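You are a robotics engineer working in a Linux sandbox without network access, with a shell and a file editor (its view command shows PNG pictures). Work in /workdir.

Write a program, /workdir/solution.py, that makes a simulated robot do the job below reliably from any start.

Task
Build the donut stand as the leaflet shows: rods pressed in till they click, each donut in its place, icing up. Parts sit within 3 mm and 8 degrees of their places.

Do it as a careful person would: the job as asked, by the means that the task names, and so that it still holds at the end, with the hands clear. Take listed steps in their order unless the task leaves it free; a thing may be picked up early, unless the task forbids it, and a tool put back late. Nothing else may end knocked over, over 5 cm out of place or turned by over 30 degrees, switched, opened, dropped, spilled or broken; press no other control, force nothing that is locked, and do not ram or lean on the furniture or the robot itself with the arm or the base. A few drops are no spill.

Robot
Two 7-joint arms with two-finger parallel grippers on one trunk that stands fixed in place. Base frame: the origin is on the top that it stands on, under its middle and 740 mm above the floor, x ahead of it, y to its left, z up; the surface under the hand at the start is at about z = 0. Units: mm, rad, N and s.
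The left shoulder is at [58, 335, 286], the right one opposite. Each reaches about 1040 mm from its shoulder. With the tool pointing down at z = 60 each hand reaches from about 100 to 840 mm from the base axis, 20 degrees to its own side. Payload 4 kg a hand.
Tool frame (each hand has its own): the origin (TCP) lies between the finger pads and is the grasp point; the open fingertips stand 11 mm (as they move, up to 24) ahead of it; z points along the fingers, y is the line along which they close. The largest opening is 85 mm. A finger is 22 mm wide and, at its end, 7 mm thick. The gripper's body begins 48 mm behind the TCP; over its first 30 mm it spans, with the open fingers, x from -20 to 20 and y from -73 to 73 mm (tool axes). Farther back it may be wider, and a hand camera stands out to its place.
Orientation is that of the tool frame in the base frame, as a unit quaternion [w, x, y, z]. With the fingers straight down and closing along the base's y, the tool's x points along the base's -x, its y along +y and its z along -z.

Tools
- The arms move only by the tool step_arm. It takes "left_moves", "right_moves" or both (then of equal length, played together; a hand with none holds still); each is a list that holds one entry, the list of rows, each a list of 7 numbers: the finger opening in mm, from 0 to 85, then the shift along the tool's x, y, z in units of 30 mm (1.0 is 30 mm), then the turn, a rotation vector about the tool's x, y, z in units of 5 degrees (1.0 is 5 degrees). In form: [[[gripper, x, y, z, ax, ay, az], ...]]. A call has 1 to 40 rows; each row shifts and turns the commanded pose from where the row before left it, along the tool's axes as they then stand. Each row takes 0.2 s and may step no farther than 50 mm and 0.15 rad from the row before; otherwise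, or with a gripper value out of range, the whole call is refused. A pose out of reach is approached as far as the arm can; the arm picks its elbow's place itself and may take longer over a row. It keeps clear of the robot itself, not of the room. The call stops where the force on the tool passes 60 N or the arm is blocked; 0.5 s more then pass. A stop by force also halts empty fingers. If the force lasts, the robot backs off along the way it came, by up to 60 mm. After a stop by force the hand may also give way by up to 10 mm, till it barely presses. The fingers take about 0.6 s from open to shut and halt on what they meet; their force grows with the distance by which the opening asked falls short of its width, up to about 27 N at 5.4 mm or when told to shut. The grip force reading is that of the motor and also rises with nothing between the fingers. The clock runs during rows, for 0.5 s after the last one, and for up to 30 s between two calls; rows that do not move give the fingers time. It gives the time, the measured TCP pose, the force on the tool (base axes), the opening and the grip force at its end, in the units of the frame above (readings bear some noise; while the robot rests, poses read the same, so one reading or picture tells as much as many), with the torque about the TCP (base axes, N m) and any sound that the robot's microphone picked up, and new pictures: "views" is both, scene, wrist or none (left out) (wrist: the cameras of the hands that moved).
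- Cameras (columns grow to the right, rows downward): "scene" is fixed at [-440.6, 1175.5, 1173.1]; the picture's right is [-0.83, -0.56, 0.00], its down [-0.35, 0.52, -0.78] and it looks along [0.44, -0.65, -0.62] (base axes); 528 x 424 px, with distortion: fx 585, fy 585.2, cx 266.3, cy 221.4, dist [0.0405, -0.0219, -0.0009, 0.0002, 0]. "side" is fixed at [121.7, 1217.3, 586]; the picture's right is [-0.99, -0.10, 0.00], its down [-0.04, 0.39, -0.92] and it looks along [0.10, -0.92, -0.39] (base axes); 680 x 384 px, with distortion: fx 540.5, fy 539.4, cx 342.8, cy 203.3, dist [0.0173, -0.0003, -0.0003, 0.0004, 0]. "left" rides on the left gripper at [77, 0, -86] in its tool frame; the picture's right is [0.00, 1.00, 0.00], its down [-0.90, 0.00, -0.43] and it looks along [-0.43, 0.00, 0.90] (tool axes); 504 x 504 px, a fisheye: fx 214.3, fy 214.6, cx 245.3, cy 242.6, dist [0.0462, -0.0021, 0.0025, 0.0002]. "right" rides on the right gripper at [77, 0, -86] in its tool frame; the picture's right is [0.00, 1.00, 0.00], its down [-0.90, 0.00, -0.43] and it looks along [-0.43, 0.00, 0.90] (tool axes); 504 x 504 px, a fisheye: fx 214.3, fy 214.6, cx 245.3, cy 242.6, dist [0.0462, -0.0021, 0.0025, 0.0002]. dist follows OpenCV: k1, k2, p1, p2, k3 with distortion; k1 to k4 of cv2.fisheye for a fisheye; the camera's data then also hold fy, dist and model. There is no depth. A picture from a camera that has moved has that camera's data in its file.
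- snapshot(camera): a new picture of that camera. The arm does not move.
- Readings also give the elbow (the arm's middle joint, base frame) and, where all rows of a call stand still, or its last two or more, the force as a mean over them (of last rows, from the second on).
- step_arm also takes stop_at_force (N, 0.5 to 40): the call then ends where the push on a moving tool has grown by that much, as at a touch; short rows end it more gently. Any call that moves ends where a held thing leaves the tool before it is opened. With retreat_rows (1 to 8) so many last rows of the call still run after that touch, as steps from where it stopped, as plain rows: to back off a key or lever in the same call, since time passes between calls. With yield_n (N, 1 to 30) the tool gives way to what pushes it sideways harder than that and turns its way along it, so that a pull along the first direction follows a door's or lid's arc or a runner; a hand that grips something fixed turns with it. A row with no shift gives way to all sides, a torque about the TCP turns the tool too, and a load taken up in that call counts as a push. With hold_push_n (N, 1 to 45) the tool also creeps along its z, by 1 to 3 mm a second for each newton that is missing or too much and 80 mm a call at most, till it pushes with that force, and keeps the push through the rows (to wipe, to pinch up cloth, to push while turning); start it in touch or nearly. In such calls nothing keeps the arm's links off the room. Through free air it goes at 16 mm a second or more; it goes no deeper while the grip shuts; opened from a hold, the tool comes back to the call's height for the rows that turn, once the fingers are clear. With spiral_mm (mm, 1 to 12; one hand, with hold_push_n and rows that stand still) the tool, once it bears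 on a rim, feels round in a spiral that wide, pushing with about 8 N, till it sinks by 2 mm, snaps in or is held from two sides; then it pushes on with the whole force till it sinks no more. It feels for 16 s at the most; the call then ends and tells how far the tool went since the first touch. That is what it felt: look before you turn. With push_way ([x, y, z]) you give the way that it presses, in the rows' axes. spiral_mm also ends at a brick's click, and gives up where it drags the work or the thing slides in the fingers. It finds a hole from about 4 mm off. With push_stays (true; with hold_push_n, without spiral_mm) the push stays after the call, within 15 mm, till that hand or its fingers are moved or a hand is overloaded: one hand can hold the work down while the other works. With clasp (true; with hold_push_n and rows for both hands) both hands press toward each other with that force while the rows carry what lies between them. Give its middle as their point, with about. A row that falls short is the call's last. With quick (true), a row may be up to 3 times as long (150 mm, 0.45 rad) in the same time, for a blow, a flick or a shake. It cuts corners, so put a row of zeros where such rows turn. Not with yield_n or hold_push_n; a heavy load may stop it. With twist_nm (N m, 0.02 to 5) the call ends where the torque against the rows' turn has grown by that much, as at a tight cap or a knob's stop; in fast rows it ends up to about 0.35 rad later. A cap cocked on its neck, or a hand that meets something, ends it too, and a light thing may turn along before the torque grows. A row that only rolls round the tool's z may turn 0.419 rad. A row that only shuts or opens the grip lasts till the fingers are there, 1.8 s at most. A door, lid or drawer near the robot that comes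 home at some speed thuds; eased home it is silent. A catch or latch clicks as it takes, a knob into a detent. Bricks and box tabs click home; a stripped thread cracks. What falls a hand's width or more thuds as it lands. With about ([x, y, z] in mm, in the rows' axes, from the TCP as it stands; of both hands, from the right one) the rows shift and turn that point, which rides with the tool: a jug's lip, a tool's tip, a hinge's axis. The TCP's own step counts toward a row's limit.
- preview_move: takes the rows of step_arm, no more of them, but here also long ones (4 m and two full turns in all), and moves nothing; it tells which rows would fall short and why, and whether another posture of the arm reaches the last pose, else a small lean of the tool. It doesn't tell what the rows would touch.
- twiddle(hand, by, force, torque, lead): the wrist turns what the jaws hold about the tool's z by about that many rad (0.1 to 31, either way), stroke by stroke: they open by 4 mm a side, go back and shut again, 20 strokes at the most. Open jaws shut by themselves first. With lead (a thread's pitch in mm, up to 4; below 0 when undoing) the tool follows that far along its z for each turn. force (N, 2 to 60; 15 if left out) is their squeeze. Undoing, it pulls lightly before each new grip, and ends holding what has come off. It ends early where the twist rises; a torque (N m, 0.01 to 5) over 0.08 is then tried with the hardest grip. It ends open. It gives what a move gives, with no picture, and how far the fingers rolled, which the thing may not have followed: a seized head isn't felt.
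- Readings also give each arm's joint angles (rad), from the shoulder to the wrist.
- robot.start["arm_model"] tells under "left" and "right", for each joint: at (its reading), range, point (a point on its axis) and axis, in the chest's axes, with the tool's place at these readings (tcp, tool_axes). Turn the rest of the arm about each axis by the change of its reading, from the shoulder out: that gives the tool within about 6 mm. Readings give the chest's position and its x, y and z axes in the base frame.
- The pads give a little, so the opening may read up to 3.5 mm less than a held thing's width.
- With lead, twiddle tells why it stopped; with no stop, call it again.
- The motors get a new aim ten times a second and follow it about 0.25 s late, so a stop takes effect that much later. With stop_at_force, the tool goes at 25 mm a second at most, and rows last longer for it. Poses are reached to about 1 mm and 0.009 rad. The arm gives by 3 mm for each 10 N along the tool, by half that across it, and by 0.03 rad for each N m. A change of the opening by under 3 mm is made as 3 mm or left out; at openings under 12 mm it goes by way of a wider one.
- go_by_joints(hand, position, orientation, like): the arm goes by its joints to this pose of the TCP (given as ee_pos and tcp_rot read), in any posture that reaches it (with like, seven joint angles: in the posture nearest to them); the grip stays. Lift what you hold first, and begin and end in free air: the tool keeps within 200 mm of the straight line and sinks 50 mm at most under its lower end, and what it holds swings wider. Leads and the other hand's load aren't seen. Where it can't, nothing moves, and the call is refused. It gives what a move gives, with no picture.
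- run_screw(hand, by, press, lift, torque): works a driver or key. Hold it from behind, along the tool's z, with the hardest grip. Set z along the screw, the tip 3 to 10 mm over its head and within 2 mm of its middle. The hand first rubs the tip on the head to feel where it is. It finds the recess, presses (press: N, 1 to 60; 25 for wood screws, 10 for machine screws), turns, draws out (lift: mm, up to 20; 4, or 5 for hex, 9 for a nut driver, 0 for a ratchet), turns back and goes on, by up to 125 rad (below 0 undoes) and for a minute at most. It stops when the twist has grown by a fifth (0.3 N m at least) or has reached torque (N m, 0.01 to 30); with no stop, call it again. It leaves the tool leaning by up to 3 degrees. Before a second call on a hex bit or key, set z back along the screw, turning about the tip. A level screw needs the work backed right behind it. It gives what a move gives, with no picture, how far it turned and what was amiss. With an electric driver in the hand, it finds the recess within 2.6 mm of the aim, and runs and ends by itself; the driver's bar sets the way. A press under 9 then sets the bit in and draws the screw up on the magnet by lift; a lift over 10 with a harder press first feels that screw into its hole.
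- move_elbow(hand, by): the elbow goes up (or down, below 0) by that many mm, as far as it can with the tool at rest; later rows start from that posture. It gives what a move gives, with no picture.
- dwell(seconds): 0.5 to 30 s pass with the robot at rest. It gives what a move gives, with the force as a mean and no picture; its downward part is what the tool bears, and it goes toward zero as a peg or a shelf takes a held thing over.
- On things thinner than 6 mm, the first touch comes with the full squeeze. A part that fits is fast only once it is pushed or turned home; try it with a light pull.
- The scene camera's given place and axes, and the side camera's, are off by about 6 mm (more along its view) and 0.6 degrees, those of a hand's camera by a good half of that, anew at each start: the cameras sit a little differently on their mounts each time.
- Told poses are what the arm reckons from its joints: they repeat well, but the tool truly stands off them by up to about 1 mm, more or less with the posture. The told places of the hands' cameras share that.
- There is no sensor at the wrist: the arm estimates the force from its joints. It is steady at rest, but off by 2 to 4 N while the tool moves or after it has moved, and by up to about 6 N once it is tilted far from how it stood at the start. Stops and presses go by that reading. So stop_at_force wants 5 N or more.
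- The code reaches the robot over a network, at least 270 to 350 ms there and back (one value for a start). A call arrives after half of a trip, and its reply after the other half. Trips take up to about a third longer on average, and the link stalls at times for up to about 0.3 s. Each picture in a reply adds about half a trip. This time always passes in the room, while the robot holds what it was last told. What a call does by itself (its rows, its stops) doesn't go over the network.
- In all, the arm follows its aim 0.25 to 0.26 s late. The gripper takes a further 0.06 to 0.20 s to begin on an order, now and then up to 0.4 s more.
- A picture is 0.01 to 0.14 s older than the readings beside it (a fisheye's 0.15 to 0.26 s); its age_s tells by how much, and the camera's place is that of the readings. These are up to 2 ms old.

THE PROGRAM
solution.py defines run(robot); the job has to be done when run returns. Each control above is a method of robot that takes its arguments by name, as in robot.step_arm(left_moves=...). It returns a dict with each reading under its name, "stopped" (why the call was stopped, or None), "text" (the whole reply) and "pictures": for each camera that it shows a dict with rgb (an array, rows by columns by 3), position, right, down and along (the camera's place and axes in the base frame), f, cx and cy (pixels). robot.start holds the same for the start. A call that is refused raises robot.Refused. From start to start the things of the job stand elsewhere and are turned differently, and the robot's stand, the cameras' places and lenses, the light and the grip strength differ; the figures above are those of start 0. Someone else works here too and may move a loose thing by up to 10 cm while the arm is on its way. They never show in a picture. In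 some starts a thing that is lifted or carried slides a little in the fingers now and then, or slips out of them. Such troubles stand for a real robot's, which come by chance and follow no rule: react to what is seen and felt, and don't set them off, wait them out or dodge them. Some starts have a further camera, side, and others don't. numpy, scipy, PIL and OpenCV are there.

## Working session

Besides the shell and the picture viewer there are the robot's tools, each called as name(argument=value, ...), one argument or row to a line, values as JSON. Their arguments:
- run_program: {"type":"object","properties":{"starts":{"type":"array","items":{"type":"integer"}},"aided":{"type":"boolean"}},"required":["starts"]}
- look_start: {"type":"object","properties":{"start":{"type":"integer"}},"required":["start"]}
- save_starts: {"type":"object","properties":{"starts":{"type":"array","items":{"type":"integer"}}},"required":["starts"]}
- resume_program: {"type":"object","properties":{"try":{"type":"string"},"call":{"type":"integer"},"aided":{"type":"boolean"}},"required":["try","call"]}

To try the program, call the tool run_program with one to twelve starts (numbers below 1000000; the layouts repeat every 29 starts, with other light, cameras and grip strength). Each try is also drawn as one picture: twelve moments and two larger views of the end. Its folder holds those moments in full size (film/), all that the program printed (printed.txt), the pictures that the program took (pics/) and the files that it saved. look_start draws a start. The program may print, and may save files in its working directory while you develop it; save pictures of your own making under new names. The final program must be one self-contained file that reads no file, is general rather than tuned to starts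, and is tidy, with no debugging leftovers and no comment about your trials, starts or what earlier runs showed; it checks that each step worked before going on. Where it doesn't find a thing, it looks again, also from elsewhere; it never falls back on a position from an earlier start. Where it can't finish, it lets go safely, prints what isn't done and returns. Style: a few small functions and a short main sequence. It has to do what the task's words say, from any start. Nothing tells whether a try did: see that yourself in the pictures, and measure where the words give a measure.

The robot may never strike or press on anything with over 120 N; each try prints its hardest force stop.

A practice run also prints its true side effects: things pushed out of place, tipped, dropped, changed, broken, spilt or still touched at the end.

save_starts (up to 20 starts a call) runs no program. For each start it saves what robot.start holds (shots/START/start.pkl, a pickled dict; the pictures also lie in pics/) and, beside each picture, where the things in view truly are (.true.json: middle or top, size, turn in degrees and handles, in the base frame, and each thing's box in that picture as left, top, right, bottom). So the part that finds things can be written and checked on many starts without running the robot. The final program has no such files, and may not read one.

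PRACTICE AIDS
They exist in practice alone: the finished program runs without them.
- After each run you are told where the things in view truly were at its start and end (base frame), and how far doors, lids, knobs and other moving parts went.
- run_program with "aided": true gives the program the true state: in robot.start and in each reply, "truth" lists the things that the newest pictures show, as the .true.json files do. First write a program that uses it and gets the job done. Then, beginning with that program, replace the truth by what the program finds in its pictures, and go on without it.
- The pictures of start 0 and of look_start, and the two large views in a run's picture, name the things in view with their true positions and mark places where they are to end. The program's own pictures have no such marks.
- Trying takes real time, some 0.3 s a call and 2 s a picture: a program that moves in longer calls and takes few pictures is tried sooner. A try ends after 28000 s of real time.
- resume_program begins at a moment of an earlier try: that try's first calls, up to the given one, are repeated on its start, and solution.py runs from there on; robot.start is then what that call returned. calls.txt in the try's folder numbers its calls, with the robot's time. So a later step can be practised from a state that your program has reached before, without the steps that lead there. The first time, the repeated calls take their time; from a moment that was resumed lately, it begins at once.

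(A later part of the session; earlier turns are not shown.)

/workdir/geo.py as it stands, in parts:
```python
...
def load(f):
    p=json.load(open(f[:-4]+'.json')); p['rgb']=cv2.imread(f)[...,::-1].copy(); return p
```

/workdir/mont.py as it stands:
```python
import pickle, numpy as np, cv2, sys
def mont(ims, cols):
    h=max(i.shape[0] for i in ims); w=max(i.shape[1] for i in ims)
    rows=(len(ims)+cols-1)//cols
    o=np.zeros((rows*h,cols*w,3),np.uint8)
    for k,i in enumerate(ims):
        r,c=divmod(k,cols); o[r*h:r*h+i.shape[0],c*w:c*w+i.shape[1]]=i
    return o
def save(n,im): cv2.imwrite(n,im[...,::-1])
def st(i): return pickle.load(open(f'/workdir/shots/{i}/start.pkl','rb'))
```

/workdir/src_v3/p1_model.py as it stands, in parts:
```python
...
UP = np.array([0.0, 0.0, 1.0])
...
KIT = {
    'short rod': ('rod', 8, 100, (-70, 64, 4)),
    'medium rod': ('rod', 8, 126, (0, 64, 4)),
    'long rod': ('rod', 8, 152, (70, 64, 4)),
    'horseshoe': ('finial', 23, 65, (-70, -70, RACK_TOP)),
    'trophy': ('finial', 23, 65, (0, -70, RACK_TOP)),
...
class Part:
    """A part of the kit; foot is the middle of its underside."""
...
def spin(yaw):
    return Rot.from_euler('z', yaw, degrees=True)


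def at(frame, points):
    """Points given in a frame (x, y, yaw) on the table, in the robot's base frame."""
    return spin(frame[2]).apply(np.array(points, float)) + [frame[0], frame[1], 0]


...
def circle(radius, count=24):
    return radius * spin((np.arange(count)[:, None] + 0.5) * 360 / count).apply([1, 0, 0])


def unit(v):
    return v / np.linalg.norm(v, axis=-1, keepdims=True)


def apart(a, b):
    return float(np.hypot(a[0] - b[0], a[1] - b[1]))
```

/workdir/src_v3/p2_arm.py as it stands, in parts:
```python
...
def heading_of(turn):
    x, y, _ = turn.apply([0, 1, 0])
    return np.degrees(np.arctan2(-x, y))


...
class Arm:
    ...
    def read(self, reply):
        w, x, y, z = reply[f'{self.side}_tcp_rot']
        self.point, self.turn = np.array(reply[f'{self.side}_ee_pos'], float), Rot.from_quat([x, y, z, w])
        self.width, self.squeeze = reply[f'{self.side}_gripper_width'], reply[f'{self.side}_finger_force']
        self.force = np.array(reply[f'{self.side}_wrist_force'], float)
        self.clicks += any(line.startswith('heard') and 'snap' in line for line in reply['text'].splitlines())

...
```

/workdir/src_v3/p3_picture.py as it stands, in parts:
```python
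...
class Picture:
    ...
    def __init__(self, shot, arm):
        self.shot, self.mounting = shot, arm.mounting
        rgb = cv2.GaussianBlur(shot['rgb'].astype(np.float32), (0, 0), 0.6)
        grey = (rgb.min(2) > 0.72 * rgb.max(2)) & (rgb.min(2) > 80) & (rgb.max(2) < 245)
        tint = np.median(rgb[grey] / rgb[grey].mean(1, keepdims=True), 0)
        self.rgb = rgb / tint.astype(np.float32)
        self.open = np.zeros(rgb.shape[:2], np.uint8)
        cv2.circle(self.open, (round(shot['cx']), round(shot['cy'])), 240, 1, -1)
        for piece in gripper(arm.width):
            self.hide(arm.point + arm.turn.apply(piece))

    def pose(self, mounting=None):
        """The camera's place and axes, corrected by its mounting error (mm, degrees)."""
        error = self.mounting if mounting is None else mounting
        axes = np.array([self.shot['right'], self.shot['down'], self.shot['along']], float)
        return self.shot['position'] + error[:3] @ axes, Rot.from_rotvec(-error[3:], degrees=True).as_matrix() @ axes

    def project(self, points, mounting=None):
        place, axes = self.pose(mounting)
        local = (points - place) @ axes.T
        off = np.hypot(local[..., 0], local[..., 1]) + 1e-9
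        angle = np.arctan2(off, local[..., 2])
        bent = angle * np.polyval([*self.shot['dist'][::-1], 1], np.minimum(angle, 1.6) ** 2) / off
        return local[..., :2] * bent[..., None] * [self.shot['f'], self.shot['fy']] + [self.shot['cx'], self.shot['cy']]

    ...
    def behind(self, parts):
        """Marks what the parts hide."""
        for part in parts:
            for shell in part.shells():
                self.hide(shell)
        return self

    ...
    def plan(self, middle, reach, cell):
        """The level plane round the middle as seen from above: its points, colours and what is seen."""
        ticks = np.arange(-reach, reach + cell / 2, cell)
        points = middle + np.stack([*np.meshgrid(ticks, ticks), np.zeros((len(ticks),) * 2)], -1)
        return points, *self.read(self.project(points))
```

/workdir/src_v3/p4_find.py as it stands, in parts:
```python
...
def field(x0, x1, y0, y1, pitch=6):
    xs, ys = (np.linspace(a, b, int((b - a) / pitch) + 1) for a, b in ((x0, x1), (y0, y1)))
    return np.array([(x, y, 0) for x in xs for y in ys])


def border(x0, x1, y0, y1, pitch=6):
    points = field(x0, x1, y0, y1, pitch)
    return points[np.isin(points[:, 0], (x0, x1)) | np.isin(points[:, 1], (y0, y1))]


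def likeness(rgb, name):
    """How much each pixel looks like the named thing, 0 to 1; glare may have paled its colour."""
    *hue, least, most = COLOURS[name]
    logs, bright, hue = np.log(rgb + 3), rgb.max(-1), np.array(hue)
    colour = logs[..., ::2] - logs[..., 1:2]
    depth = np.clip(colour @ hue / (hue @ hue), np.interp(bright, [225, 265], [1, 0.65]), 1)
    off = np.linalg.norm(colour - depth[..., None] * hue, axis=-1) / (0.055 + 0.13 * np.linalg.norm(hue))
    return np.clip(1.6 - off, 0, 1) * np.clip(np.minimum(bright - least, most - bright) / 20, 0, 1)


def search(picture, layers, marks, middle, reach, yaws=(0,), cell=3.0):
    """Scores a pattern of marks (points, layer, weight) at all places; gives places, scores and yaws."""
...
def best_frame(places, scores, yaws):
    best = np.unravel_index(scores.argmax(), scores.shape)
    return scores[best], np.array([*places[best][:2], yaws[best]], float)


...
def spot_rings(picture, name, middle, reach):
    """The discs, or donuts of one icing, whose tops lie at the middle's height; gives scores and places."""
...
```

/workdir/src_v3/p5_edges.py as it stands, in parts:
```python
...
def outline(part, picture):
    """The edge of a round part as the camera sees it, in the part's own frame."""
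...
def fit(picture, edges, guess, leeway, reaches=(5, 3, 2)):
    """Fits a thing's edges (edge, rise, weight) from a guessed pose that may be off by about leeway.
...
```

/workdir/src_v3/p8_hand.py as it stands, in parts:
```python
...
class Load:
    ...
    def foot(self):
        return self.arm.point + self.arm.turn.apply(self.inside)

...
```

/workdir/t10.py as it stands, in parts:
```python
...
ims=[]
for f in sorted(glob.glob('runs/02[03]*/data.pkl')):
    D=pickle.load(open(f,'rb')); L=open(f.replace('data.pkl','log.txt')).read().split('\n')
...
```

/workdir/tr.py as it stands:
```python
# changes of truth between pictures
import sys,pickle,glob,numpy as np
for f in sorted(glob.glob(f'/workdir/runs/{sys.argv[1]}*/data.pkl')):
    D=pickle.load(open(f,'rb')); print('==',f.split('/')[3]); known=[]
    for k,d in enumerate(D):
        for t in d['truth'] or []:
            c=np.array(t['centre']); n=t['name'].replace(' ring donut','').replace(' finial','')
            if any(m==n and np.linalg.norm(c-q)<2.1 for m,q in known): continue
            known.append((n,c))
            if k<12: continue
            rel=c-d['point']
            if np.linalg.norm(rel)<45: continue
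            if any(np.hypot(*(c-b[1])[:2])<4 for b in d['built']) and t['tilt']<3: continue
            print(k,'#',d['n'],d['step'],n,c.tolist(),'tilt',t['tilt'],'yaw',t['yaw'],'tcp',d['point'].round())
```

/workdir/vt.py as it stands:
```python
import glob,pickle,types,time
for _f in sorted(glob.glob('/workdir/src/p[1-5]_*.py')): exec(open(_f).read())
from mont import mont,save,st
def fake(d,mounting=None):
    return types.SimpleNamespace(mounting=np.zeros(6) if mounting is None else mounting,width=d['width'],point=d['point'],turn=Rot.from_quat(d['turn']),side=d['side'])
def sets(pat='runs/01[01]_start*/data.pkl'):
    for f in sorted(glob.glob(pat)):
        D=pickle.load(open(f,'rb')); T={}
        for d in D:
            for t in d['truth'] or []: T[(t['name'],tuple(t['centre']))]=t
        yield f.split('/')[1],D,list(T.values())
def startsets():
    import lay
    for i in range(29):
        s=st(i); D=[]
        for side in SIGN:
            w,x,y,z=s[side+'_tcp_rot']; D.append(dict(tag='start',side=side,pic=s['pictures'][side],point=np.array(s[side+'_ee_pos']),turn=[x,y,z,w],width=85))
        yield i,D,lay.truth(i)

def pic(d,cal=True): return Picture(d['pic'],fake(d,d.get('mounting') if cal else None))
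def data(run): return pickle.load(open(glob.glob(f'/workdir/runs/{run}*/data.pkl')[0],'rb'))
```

```bash
cd /workdir && rm -rf src_v3 && cp -r src src_v3
cat > t12.py <<'E'
from vt import *
from PIL import Image
def brass(rgb):
    yellow=np.log((rgb[...,0]+rgb[...,1]+10)/(2*rgb[...,2]+10))
    return np.clip(yellow/0.6-0.5,0,1)
def spot_rod_top(picture, top):
    tip=circle(1,16); tip=tip[tip[:,0]>0]
    marks=[(field(-16,0,-2.5,2.5,1),0,0.5),(2.5*tip,0,0.5),(border(-16,0,-5.5,5.5,1)[abs(border(-16,0,-5.5,5.5,1)[:,1])>5],0,-0.5),(5.5*tip,0,-0.5)]
    x,y,_=top-picture.pose()[0]
    return best_frame(*search(picture,lambda rgb,seen:[np.where(seen,np.maximum(brass(rgb),np.clip((rgb.min(2)-200)/40,0,0.6)),0.2)],marks,top,22,np.degrees(np.arctan2(y,x))+np.arange(-30,31,10),0.7))
ims=[]
for f in sorted(glob.glob('runs/02[03]*/data.pkl')):
    D=pickle.load(open(f,'rb')); L=open(f.replace('data.pkl','log.txt')).read().split('\n')
    ns=[int(l.split()[0][1:]) for l in L if ' rack [' in l]; o=[]
    for n in ns:
        k=[k for k,d in enumerate(D) if d['n']==n][0]; d=D[k]
        if 'rod' not in d['step'][0] or k+1>=len(D): continue
        p=pic(d); part=Part(*[q for q in d['loose'] if q[0]==d['step'][0]][0])
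        top=at(D[k+1]['rack'],KIT[part.name][3])+part.height*UP; s,fr=spot_rod_top(p,top)
        e=spin(-heading_of(Rot.from_quat(d['turn']))).apply([*(fr[:2]-top[:2]),0])
        o.append('%.2f(%.1f %.1f)'%(s,e[0],e[1]))
    print(f.split('/')[1][4:],*o)
E
python3 t12.py
```

```text
start1 0.80(-0.7 0.1) 0.90(-0.0 0.7) 0.61(-2.1 0.6)
start2 0.75(-7.2 0.9) 0.82(-2.0 0.6) 0.82(-0.7 0.1)
start3 0.94(0.0 -0.0) 0.77(2.8 0.7) 0.64(-0.1 0.7)
start4 0.86(-0.9 -0.4) 0.73(-1.6 1.2) 0.67(-2.0 0.2)
start5 0.90(-1.0 -0.1) 0.90(-0.7 0.7) 0.94(-1.6 -0.2)
start6 0.92(-1.2 -0.8) 0.81(-1.4 0.1) 0.87(-0.7 -0.1)
start7 0.65(-4.9 1.4) 0.81(1.4 -0.1)
start8 0.93(-1.3 -0.6) 0.46(6.3 25.6) 0.29(4.6 25.6)
start10 0.92(-0.7 -0.2) 0.88(-1.3 0.9) 0.90(0.0 0.0)
start11 0.68(1.7 1.5) 0.66(1.0 2.0) 0.81(-1.3 0.9) 0.68(-1.8 0.8)
start12 0.93(-0.9 -0.3) 0.91(-10.0 -0.9) 0.88(-13.3 -12.4) 0.81(-15.9 -13.5)
start13 0.94(0.0 -0.0) 0.88(-1.4 0.2) 0.67(-1.4 0.6)
start14 0.96(-1.5 0.5) 0.82(-1.4 -0.1) 0.93(-0.7 -0.2)
start15 0.93(-1.0 -0.1) 0.62(0.7 -0.1) 0.63(-0.8 -0.6) 0.64(1.4 -0.1) 0.85(-1.6 0.1)
start16 0.94(-0.6 -0.3) 0.87(-2.2 -0.2) 0.70(-0.7 0.7)
start17 0.67(-1.8 1.1) 0.80(-0.7 1.4) 0.89(-0.6 -0.3)
start18 0.66(-0.9 -1.1) 0.86(0.3 0.6) 0.87(0.0 0.0)
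start9 0.85(-1.5 0.4) 0.87(-0.7 0.1) 0.81(-0.7 -0.1)
```

```bash
cd /workdir && cat > t12.py <<'E'
from vt import *
from PIL import Image
def brass(rgb,a=0.3,b=0.6):
    yellow=np.log((rgb[...,0]+rgb[...,1]+10)/(2*rgb[...,2]+10))
    return np.clip((yellow-a)/b,0,1)
def spot_rod_top(picture, top, layer, w):
    tip=circle(1,16); tip=tip[tip[:,0]>0]
    marks=[(field(-16,0,-2.5,2.5,1),0,1-w),(2.5*tip,0,w),(field(-16,0,-5.5,5.5,1)[abs(field(-16,0,-5.5,5.5,1)[:,1])>5],0,w-1),(5.5*tip,0,-w)]
    x,y,_=top-picture.pose()[0]
    return best_frame(*search(picture,lambda rgb,seen:[np.where(seen,layer(rgb),0.2)],marks,top,22,np.degrees(np.arctan2(y,x))+np.arange(-30,31,10),0.7))
C=[]
for f in sorted(glob.glob('runs/02[03]*/data.pkl')):
    D=pickle.load(open(f,'rb')); L=open(f.replace('data.pkl','log.txt')).read().split('\n')
    for n in [int(l.split()[0][1:]) for l in L if ' rack [' in l]:
        k=[k for k,d in enumerate(D) if d['n']==n][0]; d=D[k]
        if 'rod' not in d['step'][0] or k+1>=len(D): continue
        top=at(D[k+1]['rack'],KIT[d['step'][0]][3])+KIT[d['step'][0]][2]*UP
        C.append((f.split('/')[1],pic(d),top,heading_of(Rot.from_quat(d['turn']))))
for name,layer,w in (('a',lambda r:np.maximum(brass(r),np.clip((r[...,1]-190)/50,0,0.7)),.5),('b',lambda r:np.maximum(brass(r,.4,.5),np.clip((r[...,1]-215)/30,0,0.8)),.5),
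   ('c',lambda r:np.maximum(brass(r,.5,.4),np.clip((r[...,1]-215)/30,0,0.8)),.5),('d',lambda r:cv2.morphologyEx(brass(r).astype(np.float32),cv2.MORPH_CLOSE,cv2.getStructuringElement(cv2.MORPH_ELLIPSE,(11,11))),.5),
   ('e',lambda r:np.maximum(brass(r,.4,.5),np.clip((r[...,1]-215)/30,0,0.8)),.35)):
    R=[(run,*spot_rod_top(p,top,layer,w),top,h) for run,p,top,h in C]
    E=[(run,s,spin(-h).apply([*(fr[:2]-top[:2]),0])[:2]) for run,s,fr,top,h in R]
    print(name,'min',np.sort([s for _,s,_ in E])[:5].round(2),'med',np.median([e for *_,e in E],0).round(1),[(r[4:],round(float(s),2),e.round().tolist()) for r,s,e in E if np.hypot(*e)>3.2])
E
python3 t12.py
```

```text
a min [0.29 0.46 0.6  0.61 0.62] med [-0.9  0.1] [('start2', 0.74, [-7.0, 1.0]), ('start7', 0.65, [-5.0, 1.0]), ('start8', 0.46, [6.0, 26.0]), ('start8', 0.29, [5.0, 26.0]), ('start12', 0.91, [-10.0, -1.0]), ('start12', 0.88, [-13.0, -12.0]), ('start12', 0.81, [-16.0, -13.0])]
b min [0.3  0.45 0.62 0.64 0.65] med [-0.9  0.1] [('start2', 0.75, [-7.0, 1.0]), ('start8', 0.45, [6.0, 24.0]), ('start8', 0.3, [6.0, 25.0]), ('start12', 0.89, [-10.0, -1.0]), ('start12', 0.89, [-13.0, -12.0]), ('start12', 0.84, [-16.0, -13.0])]
c min [0.3  0.44 0.61 0.62 0.63] med [-1.   0.1] [('start2', 0.74, [-7.0, 1.0]), ('start8', 0.44, [6.0, 24.0]), ('start8', 0.3, [5.0, 24.0]), ('start12', 0.87, [-10.0, -1.0]), ('start12', 0.87, [-13.0, -12.0]), ('start12', 0.84, [-16.0, -13.0])]
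d min [0.28 0.45 0.57 0.58 0.59] med [-0.8  0.1] [('start2', 0.69, [-7.0, 1.0]), ('start8', 0.45, [7.0, 25.0]), ('start8', 0.28, [6.0, 25.0]), ('start12', 0.91, [-10.0, -1.0]), ('start12', 0.69, [-13.0, -12.0]), ('start12', 0.67, [-16.0, -13.0])]
e min [0.28 0.44 0.64 0.66 0.66] med [-0.9  0.1] [('start2', 0.76, [-7.0, 1.0]), ('start8', 0.44, [6.0, 24.0]), ('start8', 0.28, [6.0, 25.0]), ('start12', 0.87, [-10.0, -1.0]), ('start12', 0.86, [-13.0, -12.0]), ('start12', 0.82, [-16.0, -13.0])]
```

```bash
cd /workdir && cat > t13.py <<'E'
exec(open('t12.py').read().split('for name,layer,w in')[0])
for run,p,top,h in C:
    if run=='020_start2':
        pts,rgb,seen=p.plan(top,12,1.5); 
        x,y,_=unit((top-p.pose()[0])*[1,1,0]); line=top+np.arange(-12,9,1.5)[:,None]*[x,y,0]
        c,s=p.read(p.project(line)[None]); print(c[0].round().astype(int).tolist()); print(brass(c[0]).round(1)); break
E
python3 t13.py
```

```text
[[73, 50, 17], [74, 50, 16], [76, 52, 17], [78, 51, 17], [75, 50, 15], [69, 48, 15], [97, 85, 55], [185, 182, 160], [220, 221, 205], [218, 213, 190], [190, 171, 131], [160, 131, 85], [155, 123, 81], [154, 121, 81]]
[1.  1.  1.  1.  1.  1.  0.3 0.  0.  0.  0.  0.4 0.4 0.3]
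```

```bash
cd /workdir && cat > t13.py <<'E'
exec(open('t12.py').read().split('for name,layer,w in')[0])
th=lambda r,k,d:np.clip(cv2.morphologyEx(r[...,1],cv2.MORPH_TOPHAT,np.ones((k,k),np.uint8))/d,0,1)
for name,layer,w in (('a',lambda r:np.maximum(brass(r,.4,.5),th(r,13,80)),.4),('b',lambda r:np.maximum(brass(r,.4,.5),th(r,11,60)),.4),('c',lambda r:np.maximum(brass(r,.4,.5),th(r,13,110)),.4)):
    R=[(run,*spot_rod_top(p,top,layer,w),top,h) for run,p,top,h in C]
    E=[(run,s,spin(-h).apply([*(fr[:2]-top[:2]),0])[:2]) for run,s,fr,top,h in R]
    print(name,'min',np.sort([s for _,s,_ in E])[:5].round(2),'med',np.median([e for *_,e in E],0).round(1),[(r[4:],round(float(s),2),e.round().tolist()) for r,s,e in E if np.hypot(*e)>3])
E
python3 t13.py
cat > t14.py <<'E'
from vt import *
from PIL import Image
def brass(rgb):
    return np.clip(2*np.log((rgb[...,0]+rgb[...,1]+10)/(2*rgb[...,2]+10))-0.8,0,1)
def spot_lying_rod(picture,length,middle,reach,yaws=range(0,180,3),cell=2.0):
    half=length/2; rim=border(-half-4,half+4,-8,8,2); 
    marks=[(field(2-half,half-2,-2,2,2),0,1.0),(rim[abs(rim[:,1])==8],0,-0.8),(rim[abs(rim[:,1])<3],0,-0.2)]
    return best_frame(*search(picture,lambda rgb,seen:[np.where(seen,brass(rgb),0.1)],marks,middle,reach,yaws,cell))
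import time
for run in ('020_start8','023_start12','023_start15'):
    D=data(run)
    for k,d in enumerate(D):
        if abs(d['point'][2]-330)<3 and k<(40 if run!='020_start8' else 28):
            p=pic(d); t=time.time(); s,fr=spot_lying_rod(p,126,np.array([270,p.pose()[0][1],14]),260); print(run,k,'%.2f'%s,fr.round(),'%.1fs'%(time.time()-t))
E
python3 t14.py
```

```text
a min [0.26 0.43 0.46 0.48 0.49] med [-1.  0.] [('start1', 0.52, [-18.0, 1.0]), ('start2', 0.57, [-16.0, -0.0]), ('start3', 0.86, [3.0, -0.0]), ('start3', 0.5, [-17.0, 1.0]), ('start4', 0.46, [9.0, 10.0]), ('start6', 0.53, [-8.0, -0.0]), ('start6', 0.64, [-18.0, -0.0]), ('start7', 0.82, [12.0, 11.0]), ('start8', 0.43, [6.0, 26.0]), ('start8', 0.26, [5.0, 25.0]), ('start10', 0.57, [-1.0, 3.0]), ('start10', 0.6, [-18.0, 1.0]), ('start11', 0.49, [7.0, 9.0]), ('start12', 0.75, [-11.0, -1.0]), ('start12', 0.81, [-13.0, -12.0]), ('start12', 0.79, [-16.0, -13.0]), ('start13', 0.52, [8.0, 10.0]), ('start14', 0.64, [-14.0, -1.0]), ('start15', 0.7, [11.0, 10.0]), ('start15', 0.57, [-14.0, -2.0]), ('start16', 0.48, [10.0, 9.0]), ('start17', 0.5, [-15.0, -1.0]), ('start18', 0.57, [-17.0, -1.0]), ('start9', 0.55, [-15.0, -1.0])]
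b min [0.26 0.44 0.44 0.49 0.49] med [-0.9 -0.1] [('start1', 0.52, [-18.0, 1.0]), ('start3', 0.87, [4.0, 1.0]), ('start3', 0.49, [-17.0, 1.0]), ('start8', 0.44, [6.0, 26.0]), ('start8', 0.26, [5.0, 25.0]), ('start10', 0.62, [-1.0, 3.0]), ('start11', 0.51, [7.0, 9.0]), ('start12', 0.79, [-10.0, -2.0]), ('start12', 0.81, [-13.0, -12.0]), ('start12', 0.79, [-16.0, -13.0]), ('start15', 0.61, [-14.0, -2.0]), ('start17', 0.58, [-15.0, -1.0])]
c min [0.26 0.41 0.42 0.43 0.48] med [-1.  0.] [('start1', 0.53, [-18.0, 1.0]), ('start2', 0.64, [-8.0, 1.0]), ('start2', 0.59, [-16.0, -0.0]), ('start3', 0.52, [-17.0, 1.0]), ('start6', 0.58, [-3.0, 0.0]), ('start6', 0.65, [-18.0, -0.0]), ('start8', 0.43, [6.0, 24.0]), ('start8', 0.26, [6.0, 25.0]), ('start10', 0.62, [-17.0, 1.0]), ('start11', 0.48, [-13.0, 0.0]), ('start12', 0.78, [-10.0, -1.0]), ('start12', 0.83, [-13.0, -12.0]), ('start12', 0.8, [-16.0, -13.0]), ('start13', 0.41, [-11.0, 1.0]), ('start14', 0.65, [-14.0, -1.0]), ('start9', 0.55, [-15.0, -1.0])]
020_start8 0 0.18 [  42. -624.    3.] 0.1s
020_start8 1 0.25 [ 356. -299.   63.] 0.1s
020_start8 2 0.13 [224. 386. 171.] 0.1s
020_start8 18 0.19 [  42. -622.    0.] 0.1s
020_start8 19 0.24 [ 364. -281.   63.] 0.1s
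020_start8 20 0.12 [234. 420.  72.] 0.1s
020_start8 23 0.65 [ 348. -232.  105.] 0.1s
020_start8 24 0.45 [ 354. -318.   78.] 0.1s
020_start8 25 0.27 [264. 553.   0.] 0.1s
023_start12 0 0.19 [  42. -620.    0.] 0.1s
023_start12 1 0.41 [ 308. -372.   60.] 0.1s
023_start12 2 0.16 [266. 390. 168.] 0.1s
023_start12 16 0.16 [ 334. -362.   99.] 0.1s
023_start12 17 0.42 [ 300. -388.   60.] 0.1s
023_start12 18 0.16 [244. 426.  72.] 0.1s
023_start12 22 0.16 [  42. -620.    3.] 0.1s
023_start12 23 0.39 [ 300. -388.   60.] 0.1s
023_start12 24 0.15 [248. 431.  75.] 0.1s
023_start12 26 0.19 [  46. -566.   90.] 0.1s
023_start12 27 0.43 [ 304. -381.   60.] 0.1s
023_start12 28 0.14 [266. 397.   0.] 0.1s
023_start12 30 0.18 [  42. -621.    0.] 0.1s
023_start12 31 0.43 [ 322. -350.   60.] 0.1s
023_start12 32 0.16 [266. 396.   0.] 0.1s
023_start15 0 0.39 [ 284. -821.   57.] 0.1s
023_start15 1 0.15 [238. -93. 111.] 0.1s
023_start15 2 0.24 [408.  96.   0.] 0.1s
023_start15 20 0.41 [ 276. -819.   57.] 0.1s
023_start15 21 0.17 [226. -19.  72.] 0.1s
023_start15 22 0.25 [416.  96.   0.] 0.1s
023_start15 24 0.40 [ 276. -819.   57.] 0.1s
023_start15 25 0.15 [244. -53.   0.] 0.1s
023_start15 26 0.23 [416.  95.   0.] 0.1s
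```

```bash
cd /workdir && grep -h ' base \[' runs/023*/log.txt | awk '{print $NF}' | sort -n | head -8 | tr '\n' ' '; echo; grep -h ' base \[' runs/023*/log.txt | wc -l; python3 tr.py 023_start10; python3 tr.py 023_start14; python3 tr.py 023_start11; grep -B3 'not where it should' runs/023_start1[014]/log.txt | cut -c1-130; python3 tr.py 020_start3
```

```text
0.02 0.05 0.11 0.11 0.13 0.14 0.18 0.22 
145
== 023_start10
44 # 337 ('chocolate', 'middle') chocolate [310.0, 275.0, 18.0] tilt 0 yaw 158.0 tcp [224. 265.  33.]
70 # 523 ('chocolate', 'left') chocolate [307.0, 278.0, 18.0] tilt 0 yaw 158.0 tcp [ 330. -620.  330.]
== 023_start14
== 023_start11
45 # 306 ('strawberry', 'left') strawberry [293.0, 197.0, 18.0] tilt 0 yaw -62.0 tcp [ 330. -620.  330.]
82 # 562 ('vanilla', 'middle') vanilla [370.0, 216.0, 18.0] tilt 0 yaw 130.0 tcp [ 330. -620.  330.]
87 # 602 ('vanilla', 'middle') vanilla [148.0, 815.0, 335.0] tilt 36 yaw -35.0 tcp [ 330. -620.  330.]
runs/023_start10/log.txt-#335 t640  . step r 223.1 264.2 72.6 F -0.9 -0.5 1.3 w 67.20 0.10 1.4 0.9 0.5 1.7 -1.4 0.9 2.1 e552 
runs/023_start10/log.txt-#336 t642  . step r 223.6 264.6 32.8 F -0.8 -0.3 2.7 w 67.20 0.00 1.3 1.0 0.5 1.7 -1.5 0.9 2.2 e527 
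runs/023_start10/log.txt-#337 t642 picture 44
runs/023_start10/log.txt:#337 t642 TROUBLE it is not where it should be
--
runs/023_start11/log.txt-#528 t1031  . step l 374.6 211.1 92.5 F -0.1 0.1 0.4 w 67.30 0.00 -0.4 0.9 -0.7 1.8 0.0 1.1 2.2 e563 
runs/023_start11/log.txt-#529 t1032  . step l 374.9 210.7 102.9 F 0.6 -0.5 -0.6 w 67.30 0.10 -0.4 0.8 -0.7 1.8 0.0 1.1 2.2 e570 
runs/023_start11/log.txt-#530 t1032 picture 76
runs/023_start11/log.txt:#530 t1032 TROUBLE it is not where it should be
--
runs/023_start14/log.txt-#296 t556  . step r 234.5 339.4 72.9 F -1.6 1.5 1.1 w 66.80 0.10 1.0 1.0 -0.2 1.3 -0.7 0.6 1.6 e529 
runs/023_start14/log.txt-#297 t559  . step r 234.5 338.8 31.9 F -0.8 1.8 0.9 w 66.80 0.00 1.0 1.0 -0.2 1.4 -0.7 0.6 1.6 e504 
runs/023_start14/log.txt-#298 t559 picture 43
runs/023_start14/log.txt:#298 t559 TROUBLE it is not where it should be
== 020_start3
35 # 238 ('strawberry', 'left') strawberry [322.0, -116.0, 18.0] tilt 0 yaw 104.0 tcp [ 294. -248.  203.]
46 # 327 ('strawberry', 'middle') strawberry [324.0, -119.0, 18.0] tilt 0 yaw 104.0 tcp [ 295. -358.  223.]
52 # 378 ('chocolate', 'left') chocolate [240.0, 11.0, 18.0] tilt 0 yaw -33.0 tcp [ 289. -253.  197.]
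55 # 403 ('vanilla', 'middle') vanilla [402.0, -130.0, 18.0] tilt 0 yaw 118.0 tcp [ 297. -348.  223.]
58 # 429 ('strawberry', 'middle') strawberry [184.0, -65.0, 19.0] tilt 17 yaw 31.0 tcp [ 302. -225.  222.]
58 # 429 ('strawberry', 'middle') chocolate [235.0, 18.0, 18.0] tilt 0 yaw -34.0 tcp [ 302. -225.  222.]
```

```bash
cd /workdir && grep ' base \[' runs/023*/log.txt | awk '$NF<0.75' | sed 's#runs/023_##; s#/log.txt##' | cut -c1-90; python3 - <<'E'
import sys; sys.path.insert(0,'/workdir')
from vt import *
from PIL import Image
ims=[]
for run,k in (('023_start14',43),('023_start11',76)):
    d=data(run)[k]; print(run,d['step'],[(t['name'][:6],t['centre']) for t in d['truth'] if np.linalg.norm(t['centre'][:2]-d['point'][:2])<110],d['point'].round())
    ims.append(cv2.resize(d['pic']['rgb'][100:400,100:400],None,fx=1.4,fy=1.4))
for f in sorted(glob.glob('runs/023*/log.txt')):
    for l in open(f):
        if ' base [' in l and float(l.split()[-1])<0.4 and len(ims)<8:
            d=[d for d in pickle.load(open(f.replace('log.txt','data.pkl'),'rb')) if d['n']==int(l.split()[0][1:])][0]; print(f,d['step'],l.strip())
            ims.append(cv2.resize(d['pic']['rgb'],(420,420),interpolation=cv2.INTER_AREA)); break
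Image.fromarray(mont(ims,4)).save('v/a.png')
E
```

```text
start10:#319 t613 base [-0.95 -0.22 0.13 0.24] 0.52
start11:#208 t435 base [0.33 -0.40 0.12 -0.07] 0.14
start11:#332 t658 base [0.77 -1.66 0.10 0.09] 0.05
start11:#423 t835 base [-0.81 -0.23 0.09 0.07] 0.18
start11:#516 t1011 base [-0.13 -0.65 0.14 0.09] 0.22
start13:#282 t555 base [-0.87 0.80 0.09 0.44] 0.61
start14:#280 t526 base [2.27 0.44 -0.06 0.28] 0.68
start14:#550 t1046 base [-0.38 0.14 0.06 0.03] 0.67
start15:#429 t846 base [0.05 0.00 0.01 0.00] 0.02
start16:#261 t526 base [0.03 -0.42 -0.09 -0.26] 0.11
start16:#349 t699 base [-0.32 -0.88 -0.16 -0.68] 0.13
start16:#439 t855 base [-0.22 -0.66 -0.01 -0.16] 0.11
start17:#283 t546 base [0.13 -0.02 0.11 -0.12] 0.22
023_start14 ('chocolate', 'middle') [('chocol', [232.0, 423.0, 18.0]), ('chocol', [231.0, 344.0, 18.0]), ('strawb', [310.0, 264.0, 18.0]), ('chocol', [231.0, 265.0, 18.0])] [234. 339.  32.]
023_start11 ('vanilla', 'middle') [('strawb', [293.0, 197.0, 18.0]), ('vanill', [370.0, 206.0, 18.0])] [375. 211. 103.]
runs/023_start11/log.txt ('disc', 'left') #208 t435 base [0.33 -0.40 0.12 -0.07] 0.14
runs/023_start15/log.txt ('vanilla', 'right') #429 t846 base [0.05 0.00 0.01 0.00] 0.02
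runs/023_start16/log.txt ('disc', 'right') #261 t526 base [0.03 -0.42 -0.09 -0.26] 0.11
runs/023_start17/log.txt ('strawberry', 'left') #283 t546 base [0.13 -0.02 0.11 -0.12] 0.22
```

View /workdir/v/a.png

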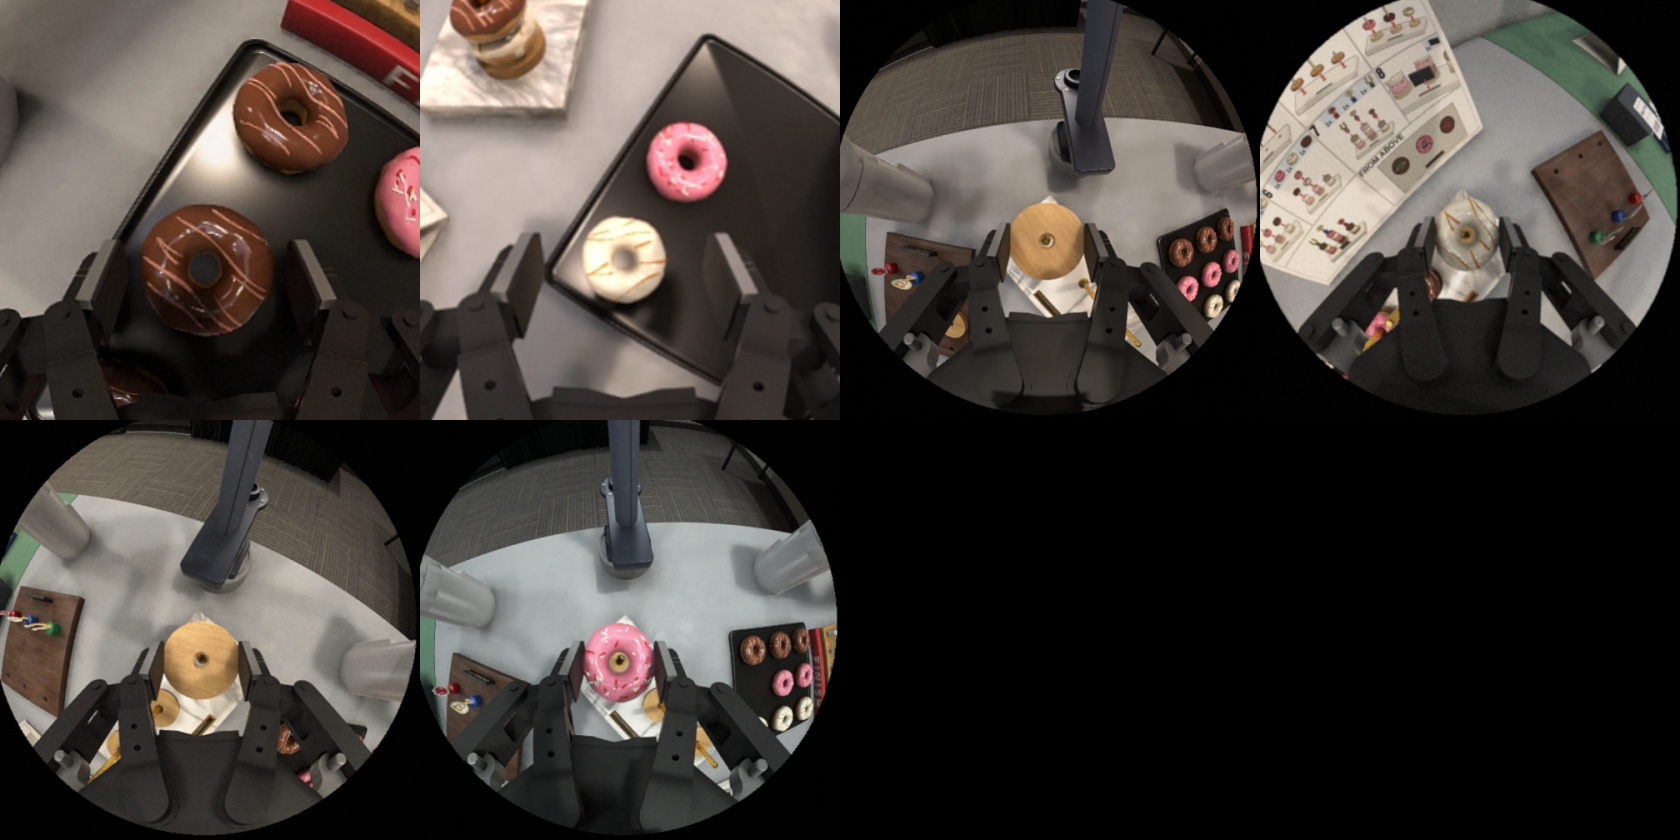

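```bash
cd /workdir && cat > t15.py <<'E'
from vt import *
from PIL import Image
ims=[]
for run,k,c in (('023_start14',43,[231,344,26]),('023_start11',76,[370,206,26])):
    d=data(run)[k]; name=d['step'][0]; parts=[Part(*q) for q in d['loose']+d['built']]; tg=min([q for q in parts if q.name==name],key=lambda q:apart(q.foot,c))
    p=pic(d).behind([q for q in parts if q is not tg]); pts,rgb,seen=p.plan(np.array(c,float),45,1.5)
    L=likeness(cv2.medianBlur(rgb,5),name); r=np.hypot(*(pts[...,:2]-c[:2]).T).T; m=(r>11)&(r<22)
    lg=np.log(rgb[m]+3); print(run,tg.foot.round(1),'rg,bg',np.median(lg[:,0]-lg[:,1]).round(2),np.median(lg[:,2]-lg[:,1]).round(2),'bright',np.percentile(rgb[m].max(1),[10,50,90]).round(),'like',L[m].mean().round(2), 'seen',seen[m].mean())
    raw=d['pic']['rgb'].astype(float); print(' tint',np.median(raw[200:300,200:300]/p.rgb[200:300,200:300],(0,1)).round(3))
    ims+= [np.clip(rgb,0,255).astype(np.uint8),np.repeat((np.where(seen,L,0.2)*255).astype(np.uint8)[...,None],3,2)]
Image.fromarray(cv2.resize(np.hstack(ims),None,fx=4,fy=4)).save('v/a.png')
E
python3 t15.py
```

```text
023_start14 [232.  343.5   5. ] rg,bg 0.47 -0.29 bright [ 30.  89. 129.] like 0.37 seen 1.0
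 tint [1.072 0.998 0.928]
023_start11 [370.5 207.4   5. ] rg,bg -0.04 -0.1 bright [209. 246. 258.] like 0.47 seen 1.0
 tint [1.07  0.989 0.943]
```

```bash
cd /workdir && cat > t16.py <<'E'
# ring scores at pick and after release
from vt import *
import collections,sys
S=collections.defaultdict(list)
for f in sorted(glob.glob(f'runs/{sys.argv[1]}*/data.pkl')):
    for k,d in enumerate(pickle.load(open(f,'rb'))):
        if not d['step'] or KIT[d['step'][0]][0] not in('disc','donut') or d['width']<62 or abs(d['point'][2]-330)<3: continue
        name=d['step'][0]; T=[t for t in d['truth'] if name in t['name'] and apart(t['centre'],d['point'])<25]
        if not T: continue
        t=max(T,key=lambda t:t['centre'][2]); h=KIT[name][2]; tg=Part(name,np.array(t['centre'])-h/2*UP)
        parts=[Part(*q) for q in d['loose']+d['built']]; post=any(apart(q[1],tg.foot)<10 for q in d['built'])
        p=pic(d).behind([] if post else [q for q in parts if apart(q.foot,tg.foot)>25])
        F=spot_rings(p,name,tg.foot+UP*min(h,21),8)
        sh=lambda g:fit(p,[(outline(g,p),None,1)],[*g.foot[:2],0,g.foot[2]],[2,2,.01,.3],(4,2))[1]
        S[name,'post' if post else 'pick'].append((round(float(F[0][0]),2) if F else 0,round(sh(tg),2),f[14:16],k,round(sh(Part(name,tg.foot+(h*UP if post else np.array([30,0,0])))),2)))
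for k,v in sorted(S.items()): print(k,len(v),'low',[(a,float(b),c,d) for a,b,c,d,_ in sorted(v)[:3]],'share5%% %.2f'%np.percentile([x[1] for x in v],5),'false share max %.2f'%max(x[4] for x in v))
E
python3 t16.py 023
python3 - <<'E'
s=open('/workdir/src/p4_find.py').read()
s=s.replace("np.interp(bright, [225, 265], [1, 0.65]), 1)","np.interp(bright, [225, 265], [1, 0.65]), 1.3)")
open('/workdir/src/p4_find.py','w').write(s)
s=open('/workdir/src/p3_picture.py').read()
s=s.replace("self.rgb = rgb / tint.astype(np.float32)","self.rgb = np.maximum(rgb / tint.astype(np.float32), rgb * (rgb > 245))")
open('/workdir/src/p3_picture.py','w').write(s)
E
echo; python3 t16.py 023
```

```text
('chocolate', 'pick') 55 low [(0, 0.6, '14', 43), (0.34, 0.4, '11', 73), (0.38, 0.4, '15', 63)] share5% 0.34 false share max 0.30
('chocolate', 'post') 24 low [(0.53, 0.96, '15', 85), (0.53, 0.98, '15', 65), (0.61, 0.92, '14', 66)] share5% 0.85 false share max 1.00
('disc', 'pick') 54 low [(0.76, 1.0, '9/', 31), (0.79, 0.85, '10', 32), (0.79, 1.0, '11', 36)] share5% 0.97 false share max 0.20
('disc', 'post') 27 low [(0.64, 0.96, '14', 33), (0.65, 0.98, '9/', 34), (0.66, 0.92, '13', 34)] share5% 0.85 false share max 1.00
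('strawberry', 'pick') 50 low [(0.61, 0.92, '15', 59), (0.63, 0.83, '10', 61), (0.63, 0.88, '18', 71)] share5% 0.70 false share max 0.33
('strawberry', 'post') 22 low [(0.69, 0.85, '13', 42), (0.73, 0.71, '10', 84), (0.73, 0.85, '14', 78)] share5% 0.71 false share max 1.00
('vanilla', 'pick') 55 low [(0, 0.79, '11', 76), (0.37, 0.92, '18', 67), (0.51, 0.79, '10', 53)] share5% 0.72 false share max 0.24
('vanilla', 'post') 23 low [(0.42, 0.79, '13', 50), (0.45, 0.4, '11', 63), (0.45, 0.65, '10', 59)] share5% 0.40 false share max 0.81

('chocolate', 'pick') 55 low [(0.52, 0.4, '11', 73), (0.53, 0.6, '14', 43), (0.55, 0.4, '15', 63)] share5% 0.34 false share max 0.30
('chocolate', 'post') 24 low [(0.54, 0.98, '15', 65), (0.55, 0.96, '15', 85), (0.67, 1.0, '9/', 46)] share5% 0.85 false share max 1.00
('disc', 'pick') 54 low [(0.76, 1.0, '9/', 31), (0.79, 0.85, '10', 32), (0.82, 1.0, '11', 32)] share5% 0.97 false share max 0.20
('disc', 'post') 27 low [(0.63, 0.94, '16', 34), (0.66, 0.98, '9/', 34), (0.67, 0.92, '13', 34)] share5% 0.85 false share max 1.00
('strawberry', 'pick') 50 low [(0.7, 0.92, '15', 59), (0.71, 0.75, '9/', 72), (0.72, 0.88, '18', 71)] share5% 0.70 false share max 0.33
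('strawberry', 'post') 22 low [(0.78, 0.96, '11', 67), (0.79, 0.79, '17', 58), (0.79, 0.92, '16', 74)] share5% 0.65 false share max 1.00
('vanilla', 'pick') 55 low [(0.43, 0.92, '18', 67), (0.55, 0.79, '10', 53), (0.56, 0.96, '18', 66)] share5% 0.72 false share max 0.24
('vanilla', 'post') 23 low [(0.51, 0.33, '11', 63), (0.51, 0.65, '10', 59), (0.51, 0.77, '13', 50)] share5% 0.41 false share max 0.81
```

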